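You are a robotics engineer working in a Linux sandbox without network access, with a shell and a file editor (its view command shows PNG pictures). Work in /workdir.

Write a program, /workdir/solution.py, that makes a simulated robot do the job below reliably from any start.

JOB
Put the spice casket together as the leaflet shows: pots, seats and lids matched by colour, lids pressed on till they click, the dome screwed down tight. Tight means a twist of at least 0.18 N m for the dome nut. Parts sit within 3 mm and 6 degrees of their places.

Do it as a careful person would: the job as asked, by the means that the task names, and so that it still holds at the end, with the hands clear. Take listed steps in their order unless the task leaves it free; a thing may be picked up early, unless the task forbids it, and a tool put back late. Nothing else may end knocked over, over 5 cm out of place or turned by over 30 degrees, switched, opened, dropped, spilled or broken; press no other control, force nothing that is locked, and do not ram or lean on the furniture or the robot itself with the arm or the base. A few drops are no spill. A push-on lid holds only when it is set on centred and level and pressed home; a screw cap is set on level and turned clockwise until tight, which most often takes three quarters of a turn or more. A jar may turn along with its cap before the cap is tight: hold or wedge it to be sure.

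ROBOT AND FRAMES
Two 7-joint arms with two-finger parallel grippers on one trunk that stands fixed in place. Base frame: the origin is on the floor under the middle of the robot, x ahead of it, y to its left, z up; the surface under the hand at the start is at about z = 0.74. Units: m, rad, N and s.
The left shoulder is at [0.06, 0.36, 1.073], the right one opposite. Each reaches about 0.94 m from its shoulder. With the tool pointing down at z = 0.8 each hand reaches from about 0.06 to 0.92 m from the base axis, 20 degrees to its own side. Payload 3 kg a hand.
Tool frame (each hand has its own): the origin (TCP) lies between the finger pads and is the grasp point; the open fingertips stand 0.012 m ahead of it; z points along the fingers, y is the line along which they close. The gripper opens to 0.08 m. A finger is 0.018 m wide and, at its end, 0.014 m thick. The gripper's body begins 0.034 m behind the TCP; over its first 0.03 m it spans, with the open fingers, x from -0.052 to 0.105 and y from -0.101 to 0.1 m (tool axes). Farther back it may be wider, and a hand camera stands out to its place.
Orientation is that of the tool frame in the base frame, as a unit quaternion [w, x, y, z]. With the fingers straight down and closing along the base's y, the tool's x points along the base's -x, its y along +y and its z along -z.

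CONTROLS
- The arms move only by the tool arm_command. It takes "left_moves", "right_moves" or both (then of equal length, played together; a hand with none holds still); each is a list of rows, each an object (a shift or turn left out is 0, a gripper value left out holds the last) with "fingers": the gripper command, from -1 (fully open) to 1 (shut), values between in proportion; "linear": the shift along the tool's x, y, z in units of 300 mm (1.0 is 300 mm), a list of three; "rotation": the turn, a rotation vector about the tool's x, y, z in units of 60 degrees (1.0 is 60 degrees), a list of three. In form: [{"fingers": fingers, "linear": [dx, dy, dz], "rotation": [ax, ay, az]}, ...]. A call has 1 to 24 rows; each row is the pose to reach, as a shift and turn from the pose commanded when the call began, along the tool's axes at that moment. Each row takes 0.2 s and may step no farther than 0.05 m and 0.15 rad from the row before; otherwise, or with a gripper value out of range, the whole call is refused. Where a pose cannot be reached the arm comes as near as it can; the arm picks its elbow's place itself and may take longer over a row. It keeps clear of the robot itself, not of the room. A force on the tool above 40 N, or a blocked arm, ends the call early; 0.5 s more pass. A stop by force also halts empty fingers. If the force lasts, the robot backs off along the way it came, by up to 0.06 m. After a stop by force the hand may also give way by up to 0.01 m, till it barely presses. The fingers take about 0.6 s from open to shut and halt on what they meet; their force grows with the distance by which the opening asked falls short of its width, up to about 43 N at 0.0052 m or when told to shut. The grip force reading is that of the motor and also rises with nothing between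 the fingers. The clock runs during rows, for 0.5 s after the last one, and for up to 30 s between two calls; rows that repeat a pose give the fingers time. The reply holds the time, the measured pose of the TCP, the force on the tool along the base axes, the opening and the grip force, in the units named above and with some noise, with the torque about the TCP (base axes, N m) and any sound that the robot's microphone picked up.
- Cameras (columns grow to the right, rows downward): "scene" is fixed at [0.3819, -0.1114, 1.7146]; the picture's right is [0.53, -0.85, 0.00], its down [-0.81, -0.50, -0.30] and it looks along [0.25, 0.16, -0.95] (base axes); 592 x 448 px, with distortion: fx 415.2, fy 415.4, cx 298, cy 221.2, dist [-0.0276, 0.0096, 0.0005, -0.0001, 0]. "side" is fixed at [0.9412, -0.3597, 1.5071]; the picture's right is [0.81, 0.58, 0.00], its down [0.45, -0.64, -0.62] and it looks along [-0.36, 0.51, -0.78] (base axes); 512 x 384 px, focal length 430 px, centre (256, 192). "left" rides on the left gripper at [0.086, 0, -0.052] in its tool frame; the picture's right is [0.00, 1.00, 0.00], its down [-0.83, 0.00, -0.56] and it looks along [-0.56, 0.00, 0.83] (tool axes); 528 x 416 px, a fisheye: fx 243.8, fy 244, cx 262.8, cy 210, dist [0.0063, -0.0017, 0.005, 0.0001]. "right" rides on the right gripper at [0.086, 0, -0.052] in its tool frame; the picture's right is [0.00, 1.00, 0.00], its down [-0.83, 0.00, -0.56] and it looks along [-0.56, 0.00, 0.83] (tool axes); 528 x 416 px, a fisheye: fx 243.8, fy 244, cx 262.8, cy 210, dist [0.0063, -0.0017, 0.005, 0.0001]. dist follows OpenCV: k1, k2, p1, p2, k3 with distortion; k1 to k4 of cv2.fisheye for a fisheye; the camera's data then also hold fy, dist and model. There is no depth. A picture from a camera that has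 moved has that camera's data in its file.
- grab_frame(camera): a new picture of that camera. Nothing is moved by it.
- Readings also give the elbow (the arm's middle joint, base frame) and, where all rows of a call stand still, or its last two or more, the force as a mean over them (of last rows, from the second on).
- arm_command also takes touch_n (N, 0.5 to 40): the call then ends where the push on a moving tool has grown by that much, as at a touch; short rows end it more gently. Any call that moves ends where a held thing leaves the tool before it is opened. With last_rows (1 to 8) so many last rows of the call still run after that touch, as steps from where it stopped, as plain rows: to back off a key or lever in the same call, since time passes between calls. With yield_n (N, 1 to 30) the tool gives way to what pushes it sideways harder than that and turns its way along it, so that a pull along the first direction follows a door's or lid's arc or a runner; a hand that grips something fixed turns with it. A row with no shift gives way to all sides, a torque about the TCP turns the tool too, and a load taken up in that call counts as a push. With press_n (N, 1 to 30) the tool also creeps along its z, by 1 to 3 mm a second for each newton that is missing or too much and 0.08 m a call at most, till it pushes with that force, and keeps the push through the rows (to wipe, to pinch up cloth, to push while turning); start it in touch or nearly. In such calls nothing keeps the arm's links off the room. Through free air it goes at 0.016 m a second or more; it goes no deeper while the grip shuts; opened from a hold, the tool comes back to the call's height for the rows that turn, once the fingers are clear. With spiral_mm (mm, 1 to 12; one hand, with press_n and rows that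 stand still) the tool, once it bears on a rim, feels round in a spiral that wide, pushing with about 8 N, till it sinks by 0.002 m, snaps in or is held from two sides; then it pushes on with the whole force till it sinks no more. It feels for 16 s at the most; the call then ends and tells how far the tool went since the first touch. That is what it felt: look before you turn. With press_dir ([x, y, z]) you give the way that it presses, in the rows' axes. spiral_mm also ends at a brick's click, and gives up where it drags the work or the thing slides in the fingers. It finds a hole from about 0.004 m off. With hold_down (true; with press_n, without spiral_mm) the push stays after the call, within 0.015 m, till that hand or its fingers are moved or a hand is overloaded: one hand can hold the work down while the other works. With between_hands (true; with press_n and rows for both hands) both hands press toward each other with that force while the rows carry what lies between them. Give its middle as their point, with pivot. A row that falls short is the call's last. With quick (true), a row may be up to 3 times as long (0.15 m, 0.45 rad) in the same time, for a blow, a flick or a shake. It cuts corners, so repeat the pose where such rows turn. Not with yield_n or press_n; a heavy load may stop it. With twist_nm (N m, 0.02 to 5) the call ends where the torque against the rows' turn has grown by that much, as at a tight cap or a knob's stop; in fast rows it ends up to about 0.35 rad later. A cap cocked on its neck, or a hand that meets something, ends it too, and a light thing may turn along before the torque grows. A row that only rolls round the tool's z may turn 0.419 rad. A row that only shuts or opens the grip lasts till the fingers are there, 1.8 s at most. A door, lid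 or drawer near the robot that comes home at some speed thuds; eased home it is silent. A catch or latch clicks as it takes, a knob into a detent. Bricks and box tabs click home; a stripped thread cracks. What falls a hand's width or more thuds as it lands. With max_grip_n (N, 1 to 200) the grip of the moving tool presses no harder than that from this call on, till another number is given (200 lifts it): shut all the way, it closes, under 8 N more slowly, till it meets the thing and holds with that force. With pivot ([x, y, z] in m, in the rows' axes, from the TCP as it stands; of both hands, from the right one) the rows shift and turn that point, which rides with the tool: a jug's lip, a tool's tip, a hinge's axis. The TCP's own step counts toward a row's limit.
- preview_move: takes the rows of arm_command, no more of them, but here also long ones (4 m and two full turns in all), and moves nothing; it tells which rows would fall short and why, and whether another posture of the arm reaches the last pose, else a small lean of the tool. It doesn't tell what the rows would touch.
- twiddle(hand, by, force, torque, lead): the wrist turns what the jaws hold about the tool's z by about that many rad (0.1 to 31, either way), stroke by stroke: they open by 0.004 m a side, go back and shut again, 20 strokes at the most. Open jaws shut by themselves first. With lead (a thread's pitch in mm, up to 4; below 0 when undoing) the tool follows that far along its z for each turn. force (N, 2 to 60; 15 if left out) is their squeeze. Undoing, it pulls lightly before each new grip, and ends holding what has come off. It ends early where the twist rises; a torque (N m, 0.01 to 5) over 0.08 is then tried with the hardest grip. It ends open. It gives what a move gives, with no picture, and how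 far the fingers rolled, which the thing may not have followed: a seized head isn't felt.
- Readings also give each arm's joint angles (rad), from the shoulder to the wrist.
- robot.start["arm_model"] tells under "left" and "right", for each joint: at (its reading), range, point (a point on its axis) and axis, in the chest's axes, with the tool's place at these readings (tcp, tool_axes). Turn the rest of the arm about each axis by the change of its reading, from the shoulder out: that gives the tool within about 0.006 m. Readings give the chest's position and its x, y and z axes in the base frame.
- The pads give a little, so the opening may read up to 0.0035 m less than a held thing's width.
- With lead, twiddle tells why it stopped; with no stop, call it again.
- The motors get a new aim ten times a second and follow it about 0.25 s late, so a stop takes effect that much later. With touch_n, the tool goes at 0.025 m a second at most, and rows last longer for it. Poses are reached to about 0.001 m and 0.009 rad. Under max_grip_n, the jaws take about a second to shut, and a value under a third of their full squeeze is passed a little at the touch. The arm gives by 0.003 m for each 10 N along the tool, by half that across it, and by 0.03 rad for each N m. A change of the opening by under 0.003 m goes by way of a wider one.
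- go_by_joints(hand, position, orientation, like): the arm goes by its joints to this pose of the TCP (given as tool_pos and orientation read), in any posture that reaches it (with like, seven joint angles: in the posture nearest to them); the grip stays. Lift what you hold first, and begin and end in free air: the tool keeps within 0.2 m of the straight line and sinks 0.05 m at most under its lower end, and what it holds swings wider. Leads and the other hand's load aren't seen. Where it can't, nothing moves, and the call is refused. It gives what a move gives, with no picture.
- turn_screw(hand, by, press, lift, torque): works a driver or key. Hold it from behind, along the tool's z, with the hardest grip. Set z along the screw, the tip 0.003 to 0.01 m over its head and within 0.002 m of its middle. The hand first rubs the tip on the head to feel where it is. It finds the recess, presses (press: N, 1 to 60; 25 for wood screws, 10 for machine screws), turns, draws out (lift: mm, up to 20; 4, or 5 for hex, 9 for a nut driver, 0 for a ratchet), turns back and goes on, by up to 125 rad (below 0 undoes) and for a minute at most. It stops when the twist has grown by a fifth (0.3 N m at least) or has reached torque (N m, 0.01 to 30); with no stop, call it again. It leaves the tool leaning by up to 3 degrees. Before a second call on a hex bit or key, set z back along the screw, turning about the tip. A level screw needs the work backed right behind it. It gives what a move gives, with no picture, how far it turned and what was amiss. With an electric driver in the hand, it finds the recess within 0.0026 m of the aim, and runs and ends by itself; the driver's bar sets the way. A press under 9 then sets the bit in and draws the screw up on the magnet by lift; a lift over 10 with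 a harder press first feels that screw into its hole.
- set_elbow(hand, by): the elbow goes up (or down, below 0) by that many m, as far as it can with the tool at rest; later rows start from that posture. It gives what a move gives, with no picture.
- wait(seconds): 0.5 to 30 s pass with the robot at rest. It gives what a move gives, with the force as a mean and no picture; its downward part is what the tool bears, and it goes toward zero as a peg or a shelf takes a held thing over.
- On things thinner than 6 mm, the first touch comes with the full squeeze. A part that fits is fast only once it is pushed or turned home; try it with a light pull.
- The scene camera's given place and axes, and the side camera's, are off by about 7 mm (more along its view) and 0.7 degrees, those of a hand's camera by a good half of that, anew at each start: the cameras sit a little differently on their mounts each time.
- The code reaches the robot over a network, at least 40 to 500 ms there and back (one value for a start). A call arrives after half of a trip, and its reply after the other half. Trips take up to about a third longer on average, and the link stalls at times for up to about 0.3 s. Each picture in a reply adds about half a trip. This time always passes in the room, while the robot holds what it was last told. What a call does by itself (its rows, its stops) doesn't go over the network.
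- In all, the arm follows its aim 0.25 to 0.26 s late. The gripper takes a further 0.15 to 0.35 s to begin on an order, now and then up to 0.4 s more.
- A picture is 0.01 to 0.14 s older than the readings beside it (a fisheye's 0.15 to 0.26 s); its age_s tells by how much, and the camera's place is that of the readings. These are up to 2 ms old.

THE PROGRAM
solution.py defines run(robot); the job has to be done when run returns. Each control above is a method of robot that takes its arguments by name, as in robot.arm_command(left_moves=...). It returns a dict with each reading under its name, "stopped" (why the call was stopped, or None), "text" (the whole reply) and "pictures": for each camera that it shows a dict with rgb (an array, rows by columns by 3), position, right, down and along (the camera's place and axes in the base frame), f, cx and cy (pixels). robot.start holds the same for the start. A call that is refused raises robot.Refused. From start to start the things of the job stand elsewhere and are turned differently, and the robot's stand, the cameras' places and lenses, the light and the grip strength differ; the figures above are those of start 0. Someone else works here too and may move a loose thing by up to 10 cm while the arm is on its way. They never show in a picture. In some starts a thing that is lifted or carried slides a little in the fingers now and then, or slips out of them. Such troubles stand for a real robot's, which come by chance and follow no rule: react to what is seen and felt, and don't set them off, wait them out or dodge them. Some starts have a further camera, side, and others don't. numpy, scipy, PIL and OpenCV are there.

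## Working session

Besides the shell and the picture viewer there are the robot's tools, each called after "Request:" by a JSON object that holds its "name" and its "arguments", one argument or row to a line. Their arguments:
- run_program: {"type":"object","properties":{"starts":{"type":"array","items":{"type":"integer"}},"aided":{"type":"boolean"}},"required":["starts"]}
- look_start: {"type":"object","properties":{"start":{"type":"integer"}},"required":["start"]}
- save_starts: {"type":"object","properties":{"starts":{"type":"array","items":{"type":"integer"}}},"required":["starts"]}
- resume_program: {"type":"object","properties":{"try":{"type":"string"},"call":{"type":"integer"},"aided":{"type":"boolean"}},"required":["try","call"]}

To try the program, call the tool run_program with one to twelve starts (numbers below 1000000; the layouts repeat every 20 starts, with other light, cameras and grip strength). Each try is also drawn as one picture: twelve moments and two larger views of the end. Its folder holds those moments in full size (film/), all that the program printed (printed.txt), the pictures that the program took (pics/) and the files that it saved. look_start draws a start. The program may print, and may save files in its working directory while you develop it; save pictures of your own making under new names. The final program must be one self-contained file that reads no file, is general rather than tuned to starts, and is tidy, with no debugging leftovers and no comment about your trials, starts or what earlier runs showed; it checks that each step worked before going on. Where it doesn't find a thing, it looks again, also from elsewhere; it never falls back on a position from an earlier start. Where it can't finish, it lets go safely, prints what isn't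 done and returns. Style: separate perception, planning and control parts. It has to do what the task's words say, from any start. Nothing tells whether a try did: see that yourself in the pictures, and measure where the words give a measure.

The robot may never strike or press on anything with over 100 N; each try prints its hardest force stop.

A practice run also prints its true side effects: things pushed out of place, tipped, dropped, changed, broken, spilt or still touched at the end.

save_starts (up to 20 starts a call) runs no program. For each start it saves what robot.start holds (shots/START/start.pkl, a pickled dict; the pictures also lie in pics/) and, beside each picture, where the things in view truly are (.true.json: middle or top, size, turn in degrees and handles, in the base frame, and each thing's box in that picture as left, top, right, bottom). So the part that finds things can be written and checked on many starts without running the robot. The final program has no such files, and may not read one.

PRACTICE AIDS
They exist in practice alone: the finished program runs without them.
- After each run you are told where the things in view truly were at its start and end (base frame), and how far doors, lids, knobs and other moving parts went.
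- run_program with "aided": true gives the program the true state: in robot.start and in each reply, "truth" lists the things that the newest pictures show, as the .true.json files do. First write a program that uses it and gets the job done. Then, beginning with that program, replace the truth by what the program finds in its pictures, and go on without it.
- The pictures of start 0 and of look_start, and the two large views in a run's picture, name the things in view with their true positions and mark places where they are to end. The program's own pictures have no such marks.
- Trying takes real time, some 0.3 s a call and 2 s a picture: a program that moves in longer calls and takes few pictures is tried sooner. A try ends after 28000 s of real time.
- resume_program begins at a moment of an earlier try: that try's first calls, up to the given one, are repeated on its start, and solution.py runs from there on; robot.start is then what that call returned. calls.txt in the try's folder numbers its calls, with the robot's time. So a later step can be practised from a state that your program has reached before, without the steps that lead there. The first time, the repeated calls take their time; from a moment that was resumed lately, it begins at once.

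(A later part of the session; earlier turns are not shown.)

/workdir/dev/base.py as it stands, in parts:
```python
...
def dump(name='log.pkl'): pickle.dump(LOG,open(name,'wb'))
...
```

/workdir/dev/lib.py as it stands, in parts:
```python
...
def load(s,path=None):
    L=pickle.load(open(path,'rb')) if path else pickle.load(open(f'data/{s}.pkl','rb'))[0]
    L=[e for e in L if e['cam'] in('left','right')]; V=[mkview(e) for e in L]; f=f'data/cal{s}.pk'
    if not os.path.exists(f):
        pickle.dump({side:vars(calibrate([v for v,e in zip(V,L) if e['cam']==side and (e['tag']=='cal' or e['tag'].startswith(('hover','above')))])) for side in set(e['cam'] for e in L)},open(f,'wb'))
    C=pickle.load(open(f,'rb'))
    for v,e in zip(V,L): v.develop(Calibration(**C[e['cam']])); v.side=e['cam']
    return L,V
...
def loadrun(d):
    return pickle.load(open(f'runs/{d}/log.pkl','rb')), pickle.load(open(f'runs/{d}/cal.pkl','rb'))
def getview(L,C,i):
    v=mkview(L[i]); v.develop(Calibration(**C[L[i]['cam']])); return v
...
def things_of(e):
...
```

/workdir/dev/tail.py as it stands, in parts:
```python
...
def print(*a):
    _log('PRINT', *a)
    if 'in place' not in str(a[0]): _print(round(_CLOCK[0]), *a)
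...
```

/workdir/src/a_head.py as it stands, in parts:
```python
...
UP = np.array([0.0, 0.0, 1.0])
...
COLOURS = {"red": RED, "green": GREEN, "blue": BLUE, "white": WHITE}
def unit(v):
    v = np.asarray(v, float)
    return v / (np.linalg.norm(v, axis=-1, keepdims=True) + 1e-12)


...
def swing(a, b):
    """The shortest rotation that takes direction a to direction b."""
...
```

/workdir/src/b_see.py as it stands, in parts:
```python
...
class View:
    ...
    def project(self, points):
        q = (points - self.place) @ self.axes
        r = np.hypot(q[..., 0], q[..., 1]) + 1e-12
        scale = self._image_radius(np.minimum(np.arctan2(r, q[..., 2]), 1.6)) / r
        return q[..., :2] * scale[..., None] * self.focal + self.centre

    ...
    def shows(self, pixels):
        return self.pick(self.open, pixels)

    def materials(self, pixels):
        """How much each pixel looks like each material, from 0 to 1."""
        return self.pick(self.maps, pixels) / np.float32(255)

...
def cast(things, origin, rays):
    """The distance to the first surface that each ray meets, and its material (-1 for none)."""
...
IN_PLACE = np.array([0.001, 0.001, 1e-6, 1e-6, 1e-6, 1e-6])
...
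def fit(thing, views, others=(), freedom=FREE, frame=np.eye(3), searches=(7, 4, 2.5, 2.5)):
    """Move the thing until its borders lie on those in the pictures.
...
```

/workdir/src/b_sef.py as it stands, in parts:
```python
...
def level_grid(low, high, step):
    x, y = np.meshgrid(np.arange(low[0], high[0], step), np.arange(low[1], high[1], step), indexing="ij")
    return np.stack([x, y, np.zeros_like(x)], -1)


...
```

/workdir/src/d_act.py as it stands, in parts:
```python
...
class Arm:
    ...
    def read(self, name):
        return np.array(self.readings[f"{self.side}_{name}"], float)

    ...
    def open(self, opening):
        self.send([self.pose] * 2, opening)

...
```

```bash
cd /workdir && grep -n "LOWER nut" runs/014_start62/log.txt; awk '/LOWER nut/{f=1} f' runs/014_start62/log.txt | head -48 | cut -c1-330 | sed 's/the commanded pose is now the measured one//; s/(the readings are from after the stop)//'
```

```text
340: 633.2 LOWER nut offset [ 0.6 -1.9  0. ]
 633.2 LOWER nut offset [ 0.6 -1.9  0. ]
 636.8   #338 l 1r [ 0.4 -1.7 22.4] [0 0 0]  -> [586.5 237.7 898.7] F [-0.7, 0.8, -0.7] Tz -0.01 w 26.9 33.7 q [ 0.4 -0.2  0.7 -1.3] 
 638.2   #339 l 2r [ 0.2  0.5 16.1] [0 0 0]  -> [586.8 238.1 882.3] F [0.1, 0.8, -0.7] Tz 0.0 w 26.9 33.8 q [ 0.4 -0.2  0.6 -1.2] 
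 640.0   #340 l 6r [-0.  -0.1 15.2] [0 0 0] {'touch_n': 4.0} -> [587.2 238.2 878. ] F [0.4, -0.4, -0.3] Tz -0.01 w 26.9 34.1 q [ 0.4 -0.2  0.6 -1.2] 
 640.0 HEIGHT 10.4
 649.2   #341 l 2r [0. 0. 0.] [0 0 0] {'press_n': 8.0, 'spiral_mm': 4.0} -> [584.3 240.9 875.3] F [-3.2, 1.6, 0.1] Tz 0.0 w 26.9 33.7 q [ 0.4 -0.2  0.6 -1.2] the left tool went since the first touch: [-0.0029, 0.0026, -0.0026]
 649.2 HEIGHT 7.7
 653.8   #342 l 18r [ 1.4 -0.8 -0. ] [  0   0 121] {'twist_nm': 0.14, 'press_n': 4.0} -> [584.3 244.5 874.8] F [-1.4, 5.7, 2.9] Tz 0.01 w 26.9 33.8 q [ 0.8 -0.5  0.6 -3.2] 
 655.0   #343 l 1r [ 0.  -0.  -0.8] [0 0 0]  -> [584.3 244.4 874.8] F [-1.1, 4.9, 0.6] Tz 0.03 w 26.9 34.2 q [ 0.8 -0.5  0.6 -3.2] 
 657.1   #344 l 2r [0. 0. 0.] [0 0 0]  -> [584.3 244.4 874.8] F [-0.9, -0.3, 0.7] Tz -0.02 w 41.2 0.1 q [ 0.8 -0.5  0.6 -3.2] 
 659.5   #345 l 6r [0. 0. 0.] [   0    0 -115]  -> [583.8 241.8 874.4] F [0.0, -0.1, -0.2] Tz 0.01 w 41.2 0.1 q [ 0.4 -0.2  0.6 -1.3] 
 660.9   #346 l 2r [ 2.2  1.1 -0.4] [1 0 0]  -> [584.9 243.7 875.4] F [-0.4, 0.4, -1.0] Tz 0.0 w 41.2 0.1 q [ 0.4 -0.2  0.6 -1.4] 
 662.7   #347 l 2r [0. 0. 0.] [0 0 0] {'max_grip_n': 200.0} -> [586.3 244.3 875.6] F [3.5, 0.4, 0.1] Tz -0.03 w 27.1 33.8 q [ 0.4 -0.2  0.6 -1.4] 
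 727.5   #348 twiddle {'hand': 'left', 'by': 31, 'force': 20, 'torque': 0.08, 'lead': np.float64(1.25)} [585.8 243.3 872.8] fingers rolled: 18.151 / strokes: 7
 791.2   #349 twiddle {'hand': 'left', 'by': 31, 'force': 20, 'torque': 0.08, 'lead': np.float64(1.25)} [586.1 242.6 870.4] fingers rolled: 15.708 / strokes: 6
 816.7   #350 twiddle {'hand': 'left', 'by': 31, 'force': 20, 'torque': 0.08, 'lead': np.float64(1.25)} [586.  242.7 869.9] fingers rolled: 1.623 / strokes: 3 / stopped: the twist at the wrist rose to the torque asked for
 818.7   #351 l 2r [0. 0. 0.] [0 0 0]  -> [586.  242.7 869.9] F [-0.1, 0.1, 0.4] Tz 0.0 w 54.7 0.1 q [ 0.5 -0.3  0.6 -2.3] 
 821.0   #352 l 6r [0. 0. 0.] [   0    0 -115]  -> [585.7 242.6 870.1] F [-0.2, -0.1, 0.1] Tz -0.01 w 40.8 0.1 q [ 0.2 -0.1  0.6 -0.5] 
 822.5   #353 l 2r [-0.2  0.3  0.2] [0 0 0]  -> [585.8 242.7 869.9] F [-0.7, -0.1, -0.4] Tz 0.0 w 40.8 0.0 q [ 0.2 -0.1  0.6 -0.5] 
 824.3   #354 l 2r [0. 0. 0.] [0 0 0] {'max_grip_n': 200.0} -> [586.  242.8 870. ] F [1.2, 0.7, -0.3] Tz -0.03 w 27.3 34.2 q [ 0.2 -0.1  0.6 -0.5] 
 829.2   #355 l 23r [0. 0. 0.] [ 0  0 52] {'twist_nm': 0.3, 'press_n': 10.0} -> [586.  242.4 869.1] F [0.8, -1.1, -0.9] Tz -0.03 w 27.2 34.0 q [ 0.3 -0.1  0.6 -0.8] 
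 830.8   #356 l 2r [0. 0. 0.] [0 0 0]  -> [586.  242.4 869.1] F [1.2, 0.5, 0.7] Tz 0.01 w 40.1 0.2 q [ 0.3 -0.1  0.6 -0.8] 
 832.2   #357 l 2r [0. 0. 0.] [0 0 0]  -> [586.  242.4 869.1] F [0.3, 0.3, 0.1] Tz 0.01 w 40.1 0.1 q [ 0.3 -0.1  0.6 -0.8] 
 834.0   #358 l 2r [0. 0. 0.] [0 0 0] {'max_grip_n': 200.0} -> [586.  242.4 869.1] F [0.2, 0.1, 0.2] Tz 0.02 w 27.3 33.9 q [ 0.3 -0.1  0.6 -0.8] 
 835.5   #359 l 23r [0. 0. 0.] [ 0  0 52] {'twist_nm': 0.28, 'press_n': 10.0} -> [585.9 242.4 869. ] F [-0.8, 0.1, 0.3] Tz -0.05 w 27.4 33.8 q [ 0.3 -0.1  0.6 -0.8] 
 837.3   #360 l 2r [0. 0. 0.] [0 0 0]  -> [586.  242.4 869. ] F [0.1, 0.1, 0.4] Tz -0.02 w 39.9 0.0 q [ 0.3 -0.1  0.6 -0.8] 
 838.8   #361 l 2r [ 0.  -0.1 -0. ] [0 0 0]  -> [586.  242.4 869. ] F [0.0, -0.1, -0.6] Tz 0.0 w 39.9 0.1 q [ 0.3 -0.1  0.6 -0.8] 
 840.6   #362 l 2r [0. 0. 0.] [0 0 0] {'max_grip_n': 200.0} -> [586.  242.4 869. ] F [-0.1, -0.1, 0.6] Tz 0.0 w 27.1 34.1 q [ 0.3 -0.1  0.6 -0.8] 
 842.0   #363 l 23r [0. 0. 0.] [ 0  0 52] {'twist_nm': 0.26, 'press_n': 10.0} -> [586.  242.4 868.8] F [-0.3, 0.4, -0.4] Tz -0.07 w 27.1 34.2 q [ 0.3 -0.1  0.6 -0.8] 
 843.6   #364 l 2r [0. 0. 0.] [0 0 0]  -> [586.  242.3 868.8] F [0.1, -0.5, -0.6] Tz 0.0 w 41.4 0.1 q [ 0.3 -0.1  0.6 -0.8] 
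 845.0   #365 l 2r [ 0.1  0.  -0. ] [0 0 0]  -> [586.  242.3 868.8] F [0.2, 0.0, 0.3] Tz -0.03 w 41.4 0.1 q [ 0.3 -0.1  0.6 -0.8] 
 847.0   #366 l 2r [0. 0. 0.] [0 0 0] {'max_grip_n': 200.0} -> [586.  242.3 868.8] F [-0.6, 0.5, 0.2] Tz 0.01 w 26.9 34.0 q [ 0.3 -0.1  0.6 -0.8] 
 848.3   #367 l 23r [0. 0. 0.] [ 0  0 52] {'twist_nm': 0.24, 'press_n': 10.0} -> [586.  242.3 868.7] F [-0.4, -0.9, 1.0] Tz -0.03 w 26.9 33.9 q [ 0.3 -0.1  0.6 -0.8] 
 849.8   #368 l 2r [ -0.1  -0.  -31. ] [0 0 0]  -> [586.1 241.8 900.6] F [-0.7, -1.1, -10.5] Tz -0.02 w 26.9 34.0 q [ 0.3 -0.1  0.7 -0.8] 
 851.9   #370 l 1r [ -6.2  -0.2 -21. ] [ 0  0 -1]  -> [589.4 237.8 920.6] F [-0.2, -0.4, -10.7] Tz -0.04 w 26.9 34.1 q [ 0.3 -0.1  0.7 -0.8] 
 853.4   #372 picture 51
 853.4 GRIP nut [589.5 237.8 920. ] tilt 0.7 sup 0.49 | err [ 0.5 -0.2  1. ] true tilt 0 (#372) moved [ 0.1  0.  -0.1] [-0.   0.8  0. ] foot [ 0.4  0.  16.2] pitch -0.8
 853.4 MISSING ['dish']
 853.4 PRINT trouble: the dish is no longer where it was
 853.4 ASIDE
 858.6   #374 l 4r [ 15.7  49.2 128.1] [ 0 -1 -3]  -> [605.3 252.7 866.3] F [-1.6, -0.2, -7.1] Tz 0.04 w 26.8 33.6 q [ 0.2 -0.1  0.6 -0.8] 
 858.6 PRINT trouble: the left arm was stopped: stopped in row 4 (left hand): the force on the tool passed its limit at 40 N ; 
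 858.6 ASIDE
 860.8   #376 l 2r [ 5.2 15.  73.6] [ 0  0 -2]  -> [606.8 252.9 866.3] F [-2.9, 0.5, -4.9] Tz 0.04 w 27.2 33.7 q [ 0.2 -0.1  0.6 -0.8] 
 860.8 PRINT trouble: the left arm was stopped: stopped in row 2 (left hand): the force on the tool passed its limit at 40 N ; 
 860.8 ASIDE
 862.9   #378 l 2r [14.7 18.1 73.6] [ 0  0 -2]  -> [607.3 253.  866.1] F [-1.9, -0.6, -5.5] Tz 0.0 w 26.8 33.7 q [ 0.2 -0.1  0.6 -0.8] 
 862.9 PRINT trouble: the left arm was stopped: stopped in row 2 (left hand): the force on the tool passed its limit at 40 N ; 
```

```bash
cd /workdir && grep -n -A14 "def screw_tight" /tmp/src_bak_012/d_act.py | head -50; ls runs/014_start62; sed -n '355,360p' runs/014_start62/calls.txt | cut -c1-400; grep -rh "twist" runs/01[0-2]*/log.txt runs/00*/printed.txt 2>/dev/null | grep -o "stopped[^/]*" | sort | uniq -c | sort -rn | head
```

```text
330:    def screw_tight(self, home):
331-        """Turn the nut clockwise, stroke by stroke, until the twist shows that it is tight."""
332-        arm, handling = self.arm, HANDLING["nut"]
333-        tight = False
334-        for stroke in range(20):
335-            axis = arm.pose.carrying(self.grip).foot
336-            if stroke:
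337-                arm.ease_off()
338-                arm.open(handling.opening)
339-                level = arm.pose.place[2]
340-                arm.roll(-arm.spare_roll(-1), 0.38)
341-                arm.settle(Pose(np.r_[axis[:2], level], swing(arm.pose.axes[:, 2], -UP) @ arm.pose.axes))
342-                arm.shut(handling.squeeze)
343-                self.grip = self.grip.at(self.grip.foot * [0, 0, 1], np.diag([1.0, -1.0, -1.0]))
344-                axis = None
cal.pkl
calls.txt
film
film.png
log.pkl
log.txt
pics
printed.txt
solution.py
355 829.2 s arm_command
356 830.8 s arm_command
357 832.2 s arm_command
358 834.0 s arm_command
359 835.5 s arm_command
360 837.3 s arm_command
      1 stopped: the twist at the wrist rose to the torque asked for
      1 stopped': 'the twist at the wrist rose to the torque asked for', 'clock': 643.9, 'fingers rolled': 3.211, 'strokes': 4, 'pictures': {}}
```

```bash
cd /workdir && grep -h -A2 "spiral_mm" runs/014_start*/log.txt | grep -v "^--" | grep -E "spiral|HEIGHT" | sed -E 's/^ *([0-9.]+) .*-> \[[^]]*\] F (\[[^]]*\]).*since the first touch:/\1 \2/' | cut -c1-150 | paste - - | head -50; grep -h "LOWER" runs/014_start*/log.txt | wc -l
```

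```text
179.0 [-0.3, -0.6, 1.3] [-0.0006, 0.0006, -0.0052]	 179.0 HEIGHT -0.2
208.6 [-0.8, -0.9, 0.6] [-0.0009, 0.0007, -0.0057]	 208.6 HEIGHT -0.2
241.3 [0.6, 0.8, 1.8] [-0.005, 0.0024, 0.0]	 241.3 HEIGHT -1.0
253.9 [-0.3, 0.2, -0.7] [-0.0014, -0.0002, -0.0061]	 253.9 HEIGHT -0.1
300.3 [0.0, -0.2, 2.7] [-0.0006, 0.0003, -0.0049]	 301.6 HEIGHT 1.1
341.0 [0.3, -1.2, 0.8] [-0.0005, 0.001, -0.0054]	 341.0 HEIGHT -0.5
436.4 [-0.7, -0.1, 0.3] [0.0016, -0.0002, -0.0045] / heard: snap	 436.4 HEIGHT -0.4
486.9 [-0.1, -2.6, 1.4] [0.0031, 0.0034, -0.0055] / heard: snap	 486.9 HEIGHT -0.9
526.0 [0.4, 0.8, 0.6] [-0.0025, 0.0012, -0.0057] / heard: snap	 526.0 HEIGHT -0.4
649.2 [-3.2, 1.6, 0.1] [-0.0029, 0.0026, -0.0026]	 649.2 HEIGHT 7.7
125.6 [-0.3, 0.8, 0.0] [-0.0007, -0.0009, -0.0057]	 125.6 HEIGHT 0.1
156.2 [0.2, 0.0, 1.1] [-0.0012, -0.0011, -0.0064]	 156.2 HEIGHT 0.0
192.1 [0.2, 0.2, 1.3] [-0.0013, -0.0009, -0.0063]	 192.1 HEIGHT -0.1
238.2 [-0.1, -0.5, 0.7] [-0.0003, 0.0, -0.0051]	 238.2 HEIGHT 0.4
299.0 [-1.5, -0.3, 0.1] [0.0005, 0.0006, -0.0046] / heard: snap	 299.0 HEIGHT 0.9
336.4 [-0.5, 0.2, 0.8] [-0.0036, -0.0016, -0.0068] / heard: snap	 336.4 HEIGHT -1.0
408.4 [-1.6, 0.8, -1.2] [-0.004, 0.0005, -0.0002]	 408.4 HEIGHT -0.1
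188.3 [-3.6, 3.2, 4.6] [0.0003, 0.0025, -0.0008]	 189.3 HEIGHT 3.4
230.2 [-0.3, 0.6, 0.8] [-0.0041, -0.0017, 0.0006]	 230.2 HEIGHT 2.8
318.1 [1.6, 0.6, 6.2] [-0.0012, -0.0003, -0.0015]	 319.1 HEIGHT -1.3
130.9 [-0.5, -1.4, 1.1] [-0.0005, -0.0009, -0.0057]	 130.9 HEIGHT -0.6
188.2 [1.4, -2.3, 7.5] [-0.0037, 0.0052, -0.001]	 189.0 HEIGHT 3.7
199.9 [-0.2, 0.4, 1.0] [-0.0014, 0.0005, -0.0062]	 199.9 HEIGHT 0.3
243.6 [5.2, -0.4, 5.9] [-0.0011, 0.0008, 0.0002]	 244.4 HEIGHT 0.1
351.4 [-4.4, -2.6, 6.1] [-0.0031, 0.0004, -0.0001]	 352.2 HEIGHT -0.8
189.7 [0.8, 0.6, 1.5] [-0.0003, -0.0006, -0.005]	 189.7 HEIGHT 0.1
249.6 [2.6, -3.9, 8.9] [-0.009, -0.0013, 0.0]	 250.5 HEIGHT 0.5
37
```

```bash
cd /workdir && sed -n 344,362p /tmp/src_bak_012/d_act.py; grep -rh -o "stopped in row[^;/]*" runs/0*/printed.txt runs/0*/log.txt 2>/dev/null | sed -E 's/row [0-9]+ \((left|right) hand\)//; s/[0-9.]+ N/X N/' | sort | uniq -c | sort -rn | cut -c1-200 | head; python - <<'E'
import pickle
L=pickle.load(open('/workdir/runs/014_start62/log.pkl','rb'))
print(L[-1]['read'].keys())
E
awk '$1>170 && $1<245' runs/014_start64/log.txt | cut -c1-220 | grep -v "^ *[0-9.]*   #[0-9]* picture" | head -60
```

```text
                axis = None
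            else:
                arm.roll(-arm.spare_roll(-1), 0.12, axis, press_n=3)
            if tight:
                if arm.roll(0.9, 0.04, twist_nm=0.28, press_n=8):
                    return True
            while arm.spare_roll(1) > 0.1 and not tight:
                late = self.height_over(home) < 0.0018
                step = 0.12 if late or not stroke else 0.35
                tight = bool(arm.roll(arm.spare_roll(1), step, axis, twist_nm=0.14, press_n=8 if late else 5))
            if tight and self.height_over(home) > 0.003:
                return False
        return False

    def put_in(self):
        """Put the held part into its place in the casket and see that it is there."""
        name, kind, arm, scene = self.grip.name, self.grip.kind, self.arm, self.scene
        for _ in range(4):
            scene.held.support = 0.0
     30 stopped in : the force on the tool passed its limit at X N (the readings are from after the stop)
     16 stopped in : the held thing left the tool
     16 stopped in : the force on the tool changed by as much as was asked
dict_keys(['stopped', 'clock', 'left_tool_pos', 'left_orientation', 'left_force', 'left_mean force', 'left_ft_torque', 'left_width', 'left_grasp_force', 'left_joint angles', 'left_elbow', 'right_tool_pos', 'right_orientation', 'right_force', 'right_mean force', 'right_ft_torque', 'right_width', 'right_grasp_force', 'right_joint angles', 'right_elbow', 'chest position', 'chest axes'])
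 170.5   #105 r 7r [-2.3 -0.1 18.9] [0 0 0] {'touch_n': 4.0} -> [591.7 135.3 801.5] F [0.3, -1.4, 0.2] Tz 0.04 w 43.1 34.2 q [ 0.4 -0.5  1.  -0.9] 
 170.5 HEIGHT 9.2
 188.3   #106 r 2r [0. 0. 0.] [0 0 0] {'press_n': 8.0, 'spiral_mm': 4.0} -> [592.  137.9 795.7] F [-3.6, 3.2, 4.6] Tz 0.02 w 43.1 33.9 q [ 0.4 -0.5  1.  -0.9] the right tool went since the first touch: [0.0003, 0.0025, -
 189.3   #107 r 1r [ 0.2  0.  -1.4] [0 0 0]  -> [592.  137.6 795.7] F [-2.2, 3.1, 3.7] Tz 0.06 w 43.1 34.0 q [ 0.4 -0.5  1.  -0.9] 
 189.3 HEIGHT 3.4
 190.3   #108 r 1r [ 0.1  0.  -1.1] [0 0 0]  -> [592.3 136.7 795.6] F [-2.7, 2.5, 0.5] Tz 0.01 w 43.1 34.0 q [ 0.4 -0.5  1.  -0.9] 
 192.0   #109 r 2r [0. 0. 0.] [0 0 0]  -> [593.3 134.9 794.6] F [-1.4, -0.2, 0.0] Tz 0.06 w 57.1 0.1 q [ 0.4 -0.5  1.  -1. ] 
 193.2   #110 r 2r [  3.6   0.3 -29.8] [0 0 0]  -> [593.  134.2 823.7] F [0.2, 0.2, 0.2] Tz -0.01 w 57.1 0.0 q [ 0.4 -0.5  1.  -1. ] 
 194.9   #112 r 3r [-11.7 -12.8 -85.4] [0 0 1]  -> [595.3 160.8 907. ] F [-0.3, -0.3, -0.3] Tz -0.01 w 57.1 0.1 q [ 0.4 -0.5  1.2 -1. ] 
 196.2 FITTED blue pot [592.2 133.2 776. ] tilt 0.0 sup 0.34 | err [-0.8 -2.8  0. ] true tilt 0 (#114) off home [ 1.4 -0.4 -0. ]
 196.2 SEE dish [617.9 106.2 807. ] tilt 0.0 sup 0.87 | err [-1.1  0.2  0. ] true tilt 0 (#114)
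 196.2 PRINT blue pot: in place
 196.2 TAKE red pot right cost 1.4 direct True pitch -0.12 z [-1.2 -0.2 -9.9] cpu 40
 202.4   #116 r 17r [208.5 -29.5  89.9] [-13   0 104]  -> [708.  -28.7 843.8] F [0.7, 0.1, 0.3] Tz 0.02 w 57.1 0.1 q [ 0.1 -0.1  1.1  0.4] 
 203.7 SEE red pot [699.9 -29.4 771. ] tilt 0.0 sup 0.68 | err [-0.1  0.6  0. ] true tilt 0 (#118)
 205.7   #119 r 3r [ 1.1  0.5 28.1] [0 0 0]  -> [702.6 -29.1 816. ] F [0.4, 0.9, 0.2] Tz 0.01 w 57.1 0.2 q [ 0.1 -0.1  1.   0.4] 
 207.7   #120 r 6r [-0.6  0.1 28.2] [0 0 0] {'touch_n': 5.0} -> [699.9 -29.3 788.5] F [0.7, 0.7, 0.0] Tz 0.02 w 57.1 0.2 q [ 0.1 -0.1  1.   0.4] 
 209.8   #121 r 2r [0. 0. 0.] [0 0 0] {'max_grip_n': 200.0} -> [700.  -29.4 788.7] F [0.4, 0.3, 0.4] Tz 0.01 w 43.4 34.9 q [ 0.1 -0.1  1.   0.4] 
 212.5   #123 r 7r [  33.5  106.2 -115.5] [-5  0 40]  -> [666.9  72.5 905.1] F [-0.1, -0.8, -0.8] Tz 0.02 w 43.4 35.2 q [0.1 0.1 1.1 1.1] 
 213.7 GRIP red pot [666.2  73.3 887.7] tilt 0.4 sup 0.86 | err [-0.8  0.3 -0.3] true tilt 1 (#125) moved [-0.  0.  0.] [-0.  0.  0.] foot [-4.1  0.  35.5] pitch 6.9
 213.7 SEE dish [618.3 106.2 807. ] tilt 0.0 sup 0.93 | err [-0.7  0.2 -0. ] true tilt 0 (#125)
 213.7 LOWER red pot offset [ 0.8 -1.8  0. ]
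 216.7   #127 r 5r [  7.1 -10.1  86.3] [0 0 0]  -> [649.1  74.6 822.4] F [-0.3, -0.1, 0.4] Tz 0.0 w 43.4 35.3 q [0.1 0.1 0.9 1.1] 
 217.9   #128 r 2r [ 0.6 -2.1 17.9] [0 0 0]  -> [644.9  75.  804.2] F [0.2, 0.4, -0.5] Tz 0.03 w 42.8 33.8 q [0.1 0.1 0.9 1.1] 
 219.1   #129 r 2r [-1.  -0.1 -0.6] [0 0 0]  -> [645.1  73.4 803.9] F [0.3, -0.1, -1.2] Tz -0.03 w 42.8 34.2 q [0.1 0.1 0.9 1.1] 
 220.3   #130 r 2r [ 0.   1.2 -0.8] [0 0 0]  -> [646.1  74.8 805.1] F [-0.2, -0.1, -0.4] Tz 0.01 w 42.8 34.5 q [0.1 0.1 0.9 1.1] 
 221.9   #131 r 7r [-2.3 -0.  18.9] [0 0 0] {'touch_n': 4.0} -> [645.9  75.  801.5] F [-0.4, 0.9, -0.7] Tz 0.01 w 42.8 34.0 q [0.1 0.1 0.9 1.1] 
 221.9 HEIGHT 7.8
 230.2   #132 r 2r [0. 0. 0.] [0 0 0] {'press_n': 8.0, 'spiral_mm': 4.0} -> [641.8  73.5 796.5] F [-0.3, 0.6, 0.8] Tz 0.03 w 42.8 34.3 q [0.1 0.1 0.9 1.1] the right tool went since the first touch: [-0.0041, -0.0017, 0.0
 230.2 HEIGHT 2.8
 231.8   #133 r 2r [0. 0. 0.] [0 0 0]  -> [642.   73.2 796.5] F [-0.4, 1.1, 0.4] Tz -0.01 w 57.0 0.1 q [0.1 0.1 0.9 1.1] 
 233.0   #134 r 2r [  3.3   0.  -29.8] [0 0 0]  -> [640.2  72.4 826.9] F [-0.5, 0.1, 0.2] Tz 0.01 w 57.0 0.0 q [0.1 0.1 0.9 1.1] 
 234.8   #136 r 3r [-13.2  16.1 -82. ] [0 1 0]  -> [668.9  74.  906.2] F [0.7, -0.2, -0.5] Tz 0.02 w 57.0 0.0 q [0.  0.1 1.1 1.1] 
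 236.1 FITTED red pot [643.3  73.7 776. ] tilt 0.0 sup 0.46 | err [0.3 0.7 0. ] true tilt 0 (#138) off home [-1.5 -2.6  0. ]
 240.3   #140 r 13r [ 20.7 -38.1  18.6] [  5  -5 -86]  -> [629.1  55.2 890. ] F [-0.3, 0.1, -0.3] Tz -0.01 w 79.9 0.1 q [ 0.3 -0.2  0.9 -0.2] 
 241.6 FITTED red pot [642.4  73.3 776. ] tilt 0.0 sup 0.68 | err [-0.6  0.3 -0. ] true tilt 0 (#142) off home [-2.5 -3.  -0. ]
 241.6 PRINT trouble: the red pot is not in its place
 243.4   #143 r 2r [0. 0. 0.] [0 0 0]  -> [629.1  55.2 890.3] F [-1.2, 0.2, -0.1] Tz 0.03 w 79.9 0.1 q [ 0.3 -0.2  0.9 -0.2] 
 244.8   #144 r 3r [ -0.    0.1 -50. ] [0 0 0]  -> [629.6  54.3 939.3] F [-0.8, 0.6, 0.9] Tz -0.02 w 79.9 0.0 q [ 0.3 -0.2  1.  -0.2] 
```

```bash
cd /workdir && awk '$1>125 && $1<150' runs/014_start64/log.txt | cut -c1-200 | grep -vE "#[0-9]* picture" | head -12; echo ...; awk '$1>244 && $1<600' runs/014_start64/log.txt | grep -E -B1 "PRINT|TAKE|SEE red pot|SEE green pot" | cut -c1-220 | grep -v "^--" | grep -vE "#[0-9]* picture" | head -50; echo; awk '$1>255 && $1<300' runs/014_start65/log.txt | grep -E "PRINT|TAKE|SEE|thud" | cut -c1-220
```

```text
 129.8   #78 r 9r [-2.3 14.6 21.5] [  7 -10  59]  -> [460.9  55.4 833.5] F [0.6, -0.4, -0.8] Tz 0.0 w 57.0 0.1 q [ 0.  -0.4  0.4  1.1] 
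 131.0 SEE blue pot [476.1  55.3 764.6] tilt 17.9 sup 0.77 | err [-0.9  0.3  0.6] true tilt 18 (#80)
 133.3   #81 r 3r [-0.4 -0.4 25.9] [0 0 0]  -> [465.6  54.7 807.6] F [0.8, -0.3, -0.2] Tz 0.01 w 57.0 0.1 q [-0.  -0.4  0.4  1.2] 
 135.3   #82 r 6r [-0.3  0.7 27.4] [0 0 0] {'touch_n': 5.0} -> [471.3  56.5 781.5] F [-0.2, -0.6, -0.3] Tz -0.01 w 57.0 0.1 q [-0.  -0.4  0.3  1.2] 
 137.2   #83 r 2r [0. 0. 0.] [0 0 0] {'max_grip_n': 200.0} -> [470.8  56.7 781.5] F [0.6, 0.1, -0.7] Tz 0.0 w 43.2 35.0 q [-0.  -0.4  0.3  1.2] 
 139.8   #85 r 19r [-142.3   97.7 -100.9] [  -4   11 -120]  -> [499.5  80.  833.7] F [-0.1, 0.1, 0.0] Tz 0.02 w 0.2 24.0 q [ 0.1 -0.4  0.5  0.6] 
 139.8 PRINT trouble: the right arm was stopped: stopped in row 7 (right hand): the held thing left the tool; the commanded pose is now the measured one
 141.4   #86 r 2r [0. 0. 0.] [0 0 0]  -> [499.1  79.8 833.9] F [-1.2, 0.6, -0.7] Tz 0.03 w 13.0 0.1 q [ 0.1 -0.4  0.5  0.6] 
 142.8   #87 r 3r [ -6.4  -5.1 -49.3] [0 0 0]  -> [499.5  79.7 884.5] F [-0.4, 0.1, 0.9] Tz -0.03 w 13.0 0.0 q [ 0.2 -0.4  0.6  0.6] 
 144.1 SEE blue pot [473.4  52.9 759. ] tilt 0.0 sup 0.68 | err [-0.6 -0.1 -0. ] true tilt 0 (#89)
 144.1 TAKE blue pot right cost 1.1 direct True pitch -0.12 z [-1.2  0.  -9.9] cpu 37
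 149.4   #91 r 5r [36.9 -8.8 50.7] [-6 15 29]  -> [478.9  53.5 830.1] F [-0.3, 0.0, 0.3] Tz -0.03 w 56.5 0.1 q [ 0.2 -0.   0.7  0.8] 
...
 270.1 SEE red pot [ 501.8 -211.6  771.2] tilt 1.1 sup 0.78 | err [-141.2 -284.6   -4.8] true tilt 0 (#162)
 270.1 TAKE white pot right cost 1.4 direct True pitch -0.12 z [-1.2  0.3 -9.9] cpu 48
 326.4 SEE dish [617.5 102.6 807. ] tilt 0.0 sup 0.79 | err [-0.5 -0.4  0. ] true tilt 0 (#187)
 326.4 PRINT white pot: in place
 326.4 TAKE red pot right cost 1.6 direct True pitch -0.12 z [-0.  -1.1 -9.9] cpu 50
 334.9 SEE red pot [ 501.4 -211.6  771. ] tilt 0.0 sup 0.41 | err [-140.6 -282.6   -5. ] true tilt 0 (#191)
 341.7   #195 r 2r [0. 0. 0.] [0 0 0] {'max_grip_n': 200.0} -> [ 501.9 -212.   787.4] F [0.5, -0.2, -0.3] Tz 0.0 w 0.1 25.1 q [ 0.4 -0.7  0.5 -0.6] 
 341.7 PRINT trouble: the fingers did not close on the red pot
 346.0 TAKE red pot right cost 1.6 direct True pitch -0.12 z [ 0.3 -1.2 -9.9] cpu 52
 350.9 SEE red pot [ 590.4 -183.5  771. ] tilt 0.0 sup 0.55 | err [ -51.6 -254.5   -5. ] true tilt 0 (#203)
 350.9 TAKE red pot right cost 1.1 direct True pitch -0.12 z [-0.6 -1.  -9.9] cpu 53
 356.6 SEE red pot [ 590.7 -183.4  771. ] tilt 0.0 sup 0.45 | err [ -51.3 -254.4   -5. ] true tilt 0 (#207)
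 374.2   #217 r 3r [-1.8 -3.5 23. ] [0 0 0]  -> [643.7  75.2 819.7] F [1.7, -1.2, 29.8] Tz 0.02 w 43.6 34.9 q [ 0.3 -0.1  0.9  1.3] 
 374.2 PRINT trouble: the right arm fell short
 378.1   #219 r 12r [ 153.2 -135.3   34.5] [1 0 1]  -> [430.3  57.2 782.5] F [-0.7, 0.3, 0.3] Tz 0.0 w 43.2 34.3 q [ 0.3 -0.1  0.5  1.5] 
 378.1 PRINT trouble: the right arm fell short
 391.1 SEE red pot [429.5  61.7 759. ] tilt 0.0 sup 0.77 | err [-212.5   -9.3  -17. ] true tilt 0 (#230)
 412.8 SEE green pot [428.8  62.  759.3] tilt 0.5 sup 0.78 | err [-0.2  0.   0.3] true tilt 0 (#246)
 412.8 TAKE red pot left cost 1.9 direct True pitch -0.12 z [-1.2  0.3 -9.9] cpu 62
 424.1 SEE red pot [429.5  62.  759.4] tilt 0.3 sup 0.79 | err [-212.5   -9.   -16.6] true tilt 0 (#252)
 441.5   #263 l 5r [  8.7 -14.5  89. ] [0 0 0]  -> [646.1  69.5 827.8] F [-2.1, 0.7, 16.5] Tz -0.01 w 43.0 34.2 q [ 0.3 -0.2  0.9  0.1] 
 441.5 PRINT trouble: the left arm fell short
 457.6 SEE red pot [447.5 191.7 759. ] tilt 0.0 sup 0.78 | err [-195.5  120.7  -17. ] true tilt 0 (#275)
 494.1 SEE green pot [446.6 191.7 759. ] tilt 0.0 sup 0.84 | err [-0.4 -0.3  0. ] true tilt 0 (#299)
 494.1 TAKE red pot left cost 1.6 direct True pitch -0.12 z [-1.2  0.3 -9.9] cpu 74
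 502.2 SEE red pot [447.4 191.8 759. ] tilt 0.0 sup 0.79 | err [-195.6  120.8  -17. ] true tilt 0 (#303)
 516.5   #312 l 5r [ 7.4 -9.3 88.6] [0 0 0]  -> [647.1  71.4 827.8] F [-2.6, 3.1, 15.0] Tz 0.01 w 43.5 34.8 q [ 0.3 -0.3  0.9 -0. ] 
 516.5 PRINT trouble: the left arm fell short
 531.9 SEE red pot [437.6  61.  759. ] tilt 0.0 sup 0.79 | err [-205.4  -10.   -17. ] true tilt 0 (#323)
 554.2 SEE green pot [437.3  61.  759. ] tilt 0.0 sup 0.78 | err [0.3 0.  0. ] true tilt 0 (#339)
 554.2 TAKE red pot left cost 1.6 direct True pitch -0.12 z [-1.2  0.3 -9.9] cpu 83
 561.2 SEE red pot [437.6  61.1 759. ] tilt 0.0 sup 0.79 | err [-205.4   -9.9  -17. ] true tilt 0 (#343)
 572.6   #350 l 11r [-201.2   68.8 -155.8] [-2  0 22]  -> [525.3  63.3 908.4] F [0.9, 0.3, -1.9] Tz 0.02 w 0.0 27.3 q [ 0.5 -0.2  0.9  0.3] 
 572.6 PRINT trouble: the left arm was stopped: stopped in row 8 (left hand): the held thing left the tool; the commanded pose is now the measured one
 573.9 SEE green pot [436.6  40.2 759. ] tilt 0.0 sup 0.61 | err [ 0.6  0.2 -0. ] true tilt 0 (#352)

 264.4 SEE blue pot [492.6   8.6 766.7] tilt 30.3 sup 0.54 | err [-0.4  1.6 -0.3] true tilt 31 (#170)
 271.9 PRINT trouble: the right arm was stopped: stopped in row 8 (right hand): the held thing left the tool; the commanded pose is now the measured one
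 275.6 SEE blue pot [443.1  13.  760.7] tilt 90.3 sup 0.88 | err [-0.9  1.  -1.3] true tilt 90 (#179)
 275.6 TAKE blue pot right cost 7.1 direct False pitch -1.10 z [ 4.8 -1.3 -8.7] cpu 49
 285.8 SEE blue pot [444.   12.7 761.9] tilt 90.9 sup 0.75 | err [ 0.   0.7 -0.1] true tilt 90 (#187)
```

```bash
cd /workdir && cat > dev/p1.py <<'E'
exec(open('/workdir/dev/lib.py').read())
def shares(thing, view, others):
    sight = thing.middle - view.place
    disc = level_grid((-1, -1), (1.01, 1.01), 1 / 8).reshape(-1, 3) * np.hypot(thing.radius, thing.height / 2)
    rays = unit(sight + disc @ swing(UP, unit(sight)).T)
    depth, material = cast([thing], view.place, rays)
    rays, depth = rays[material == COLOURS[thing.colour]], depth[material == COLOURS[thing.colour]]
    pixels = view.project(view.place + rays)
    seen = (cast(others, view.place, rays)[0] > depth) & view.shows(pixels)
    return seen.sum(), view.materials(pixels[seen])[:, list(COLOURS.values())].sum(0)
rows=[]
for d in sorted(glob.glob('runs/01[234]_start*')):
    L,C=loadrun(d[5:])
    for i in range(0,len(L),2):
        if not C[L[i]['cam']] or not L[i]['truth']: continue
        v=getview(L,C,i); T=things_of(L[i])
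        for n,t in T.items():
            if t.colour and t.true_tilt<2:
                o=[x for k,x in T.items() if k!=n]
                if np.linalg.norm(t.middle-v.place)>0.4: continue
                t2=fit(t,[v],o,IN_PLACE,searches=(4,2.5))
                if t2.support<0.3: continue
                c,s=shares(t2,v,o); rows.append((d[5:],i,t.kind,list(COLOURS).index(t.colour),c,s))
pickle.dump(rows,open('data/shares.pk','wb'))
for kind in('pot','lid'):
  for k,c in enumerate(COLOURS):
    R=[r for r in rows if r[2]==kind and r[3]==k and r[4]>=8]
    own=np.array([r[5][k]/r[4] for r in R]); oth=np.array([np.delete(r[5],k).max()/r[4] for r in R])
    print(kind,c,len(R),'own pct',np.percentile(own,[0,1,5,50]),'other pct',np.percentile(oth,[50,95,99,100]),'diff',np.percentile(own-oth,[0,1,5]))
print([(r[0],r[1],r[2],r[3],r[4],r[5]/r[4]) for r in rows if r[4]>=8 and r[5][r[3]]<r[5].max()][:12])
E
time python dev/p1.py
```

```text
pot red 186 own pct [0.02 0.1  0.21 0.88] other pct [0.   0.01 0.02 0.04] diff [0.02 0.1  0.21]
pot green 151 own pct [0.   0.01 0.17 0.71] other pct [0.   0.01 0.05 0.11] diff [0.   0.01 0.16]
pot blue 148 own pct [0.   0.   0.   0.57] other pct [0.01 0.25 0.51 0.53] diff [-0.53 -0.51 -0.25]
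pot white 178 own pct [0.   0.02 0.28 0.81] other pct [0.   0.01 0.04 0.05] diff [-0.03 -0.    0.28]
lid red 222 own pct [0.6  0.64 0.78 0.96] other pct [0.   0.01 0.04 0.07] diff [0.54 0.6  0.77]
lid green 238 own pct [0.42 0.78 0.84 0.95] other pct [0.   0.   0.   0.02] diff [0.42 0.77 0.84]
lid blue 170 own pct [0.48 0.5  0.59 0.87] other pct [0.02 0.09 0.14 0.16] diff [0.31 0.36 0.51]
lid white 240 own pct [0.69 0.81 0.85 0.94] other pct [0. 0. 0. 0.] diff [0.69 0.81 0.85]
[('012_start47', 44, 'pot', 2, np.int64(9), array([0., 0., 0., 0.])), ('012_start51', 28, 'pot', 2, np.int64(9), array([0.52, 0.  , 0.  , 0.  ])), ('012_start51', 32, 'pot', 2, np.int64(9), array([0.51, 0.  , 0.  , 0.  ])), ('012_start51', 38, 'pot', 2, np.int64(12), array([0.47, 0.  , 0.  , 0.  ])), ('012_start51', 40, 'pot', 2, np.int64(16), array([0.53, 0.  , 0.  , 0.  ])), ('012_start51', 46, 'pot', 2, np.int64(11), array([0.05, 0.  , 0.  , 0.35])), ('012_start51', 50, 'pot', 2, np.int64(13), array([0.35, 0.  , 0.  , 0.16])), ('012_start53', 16, 'pot', 2, np.int64(30), array([0.02, 0.  , 0.01, 0.01])), ('012_start53', 38, 'pot', 2, np.int64(13), array([0.  , 0.  , 0.  , 0.02])), ('014_start62', 44, 'pot', 2, np.int64(11), array([0.  , 0.  , 0.  , 0.31])), ('014_start63', 34, 'pot', 2, np.int64(8), array([0.  , 0.  , 0.  , 0.04])), ('014_start63', 40, 'pot', 2, np.int64(12), array([0.  , 0.  , 0.  , 0.08]))]
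real	1m9.030s
user	1m6.403s
sys	0m1.288s
```

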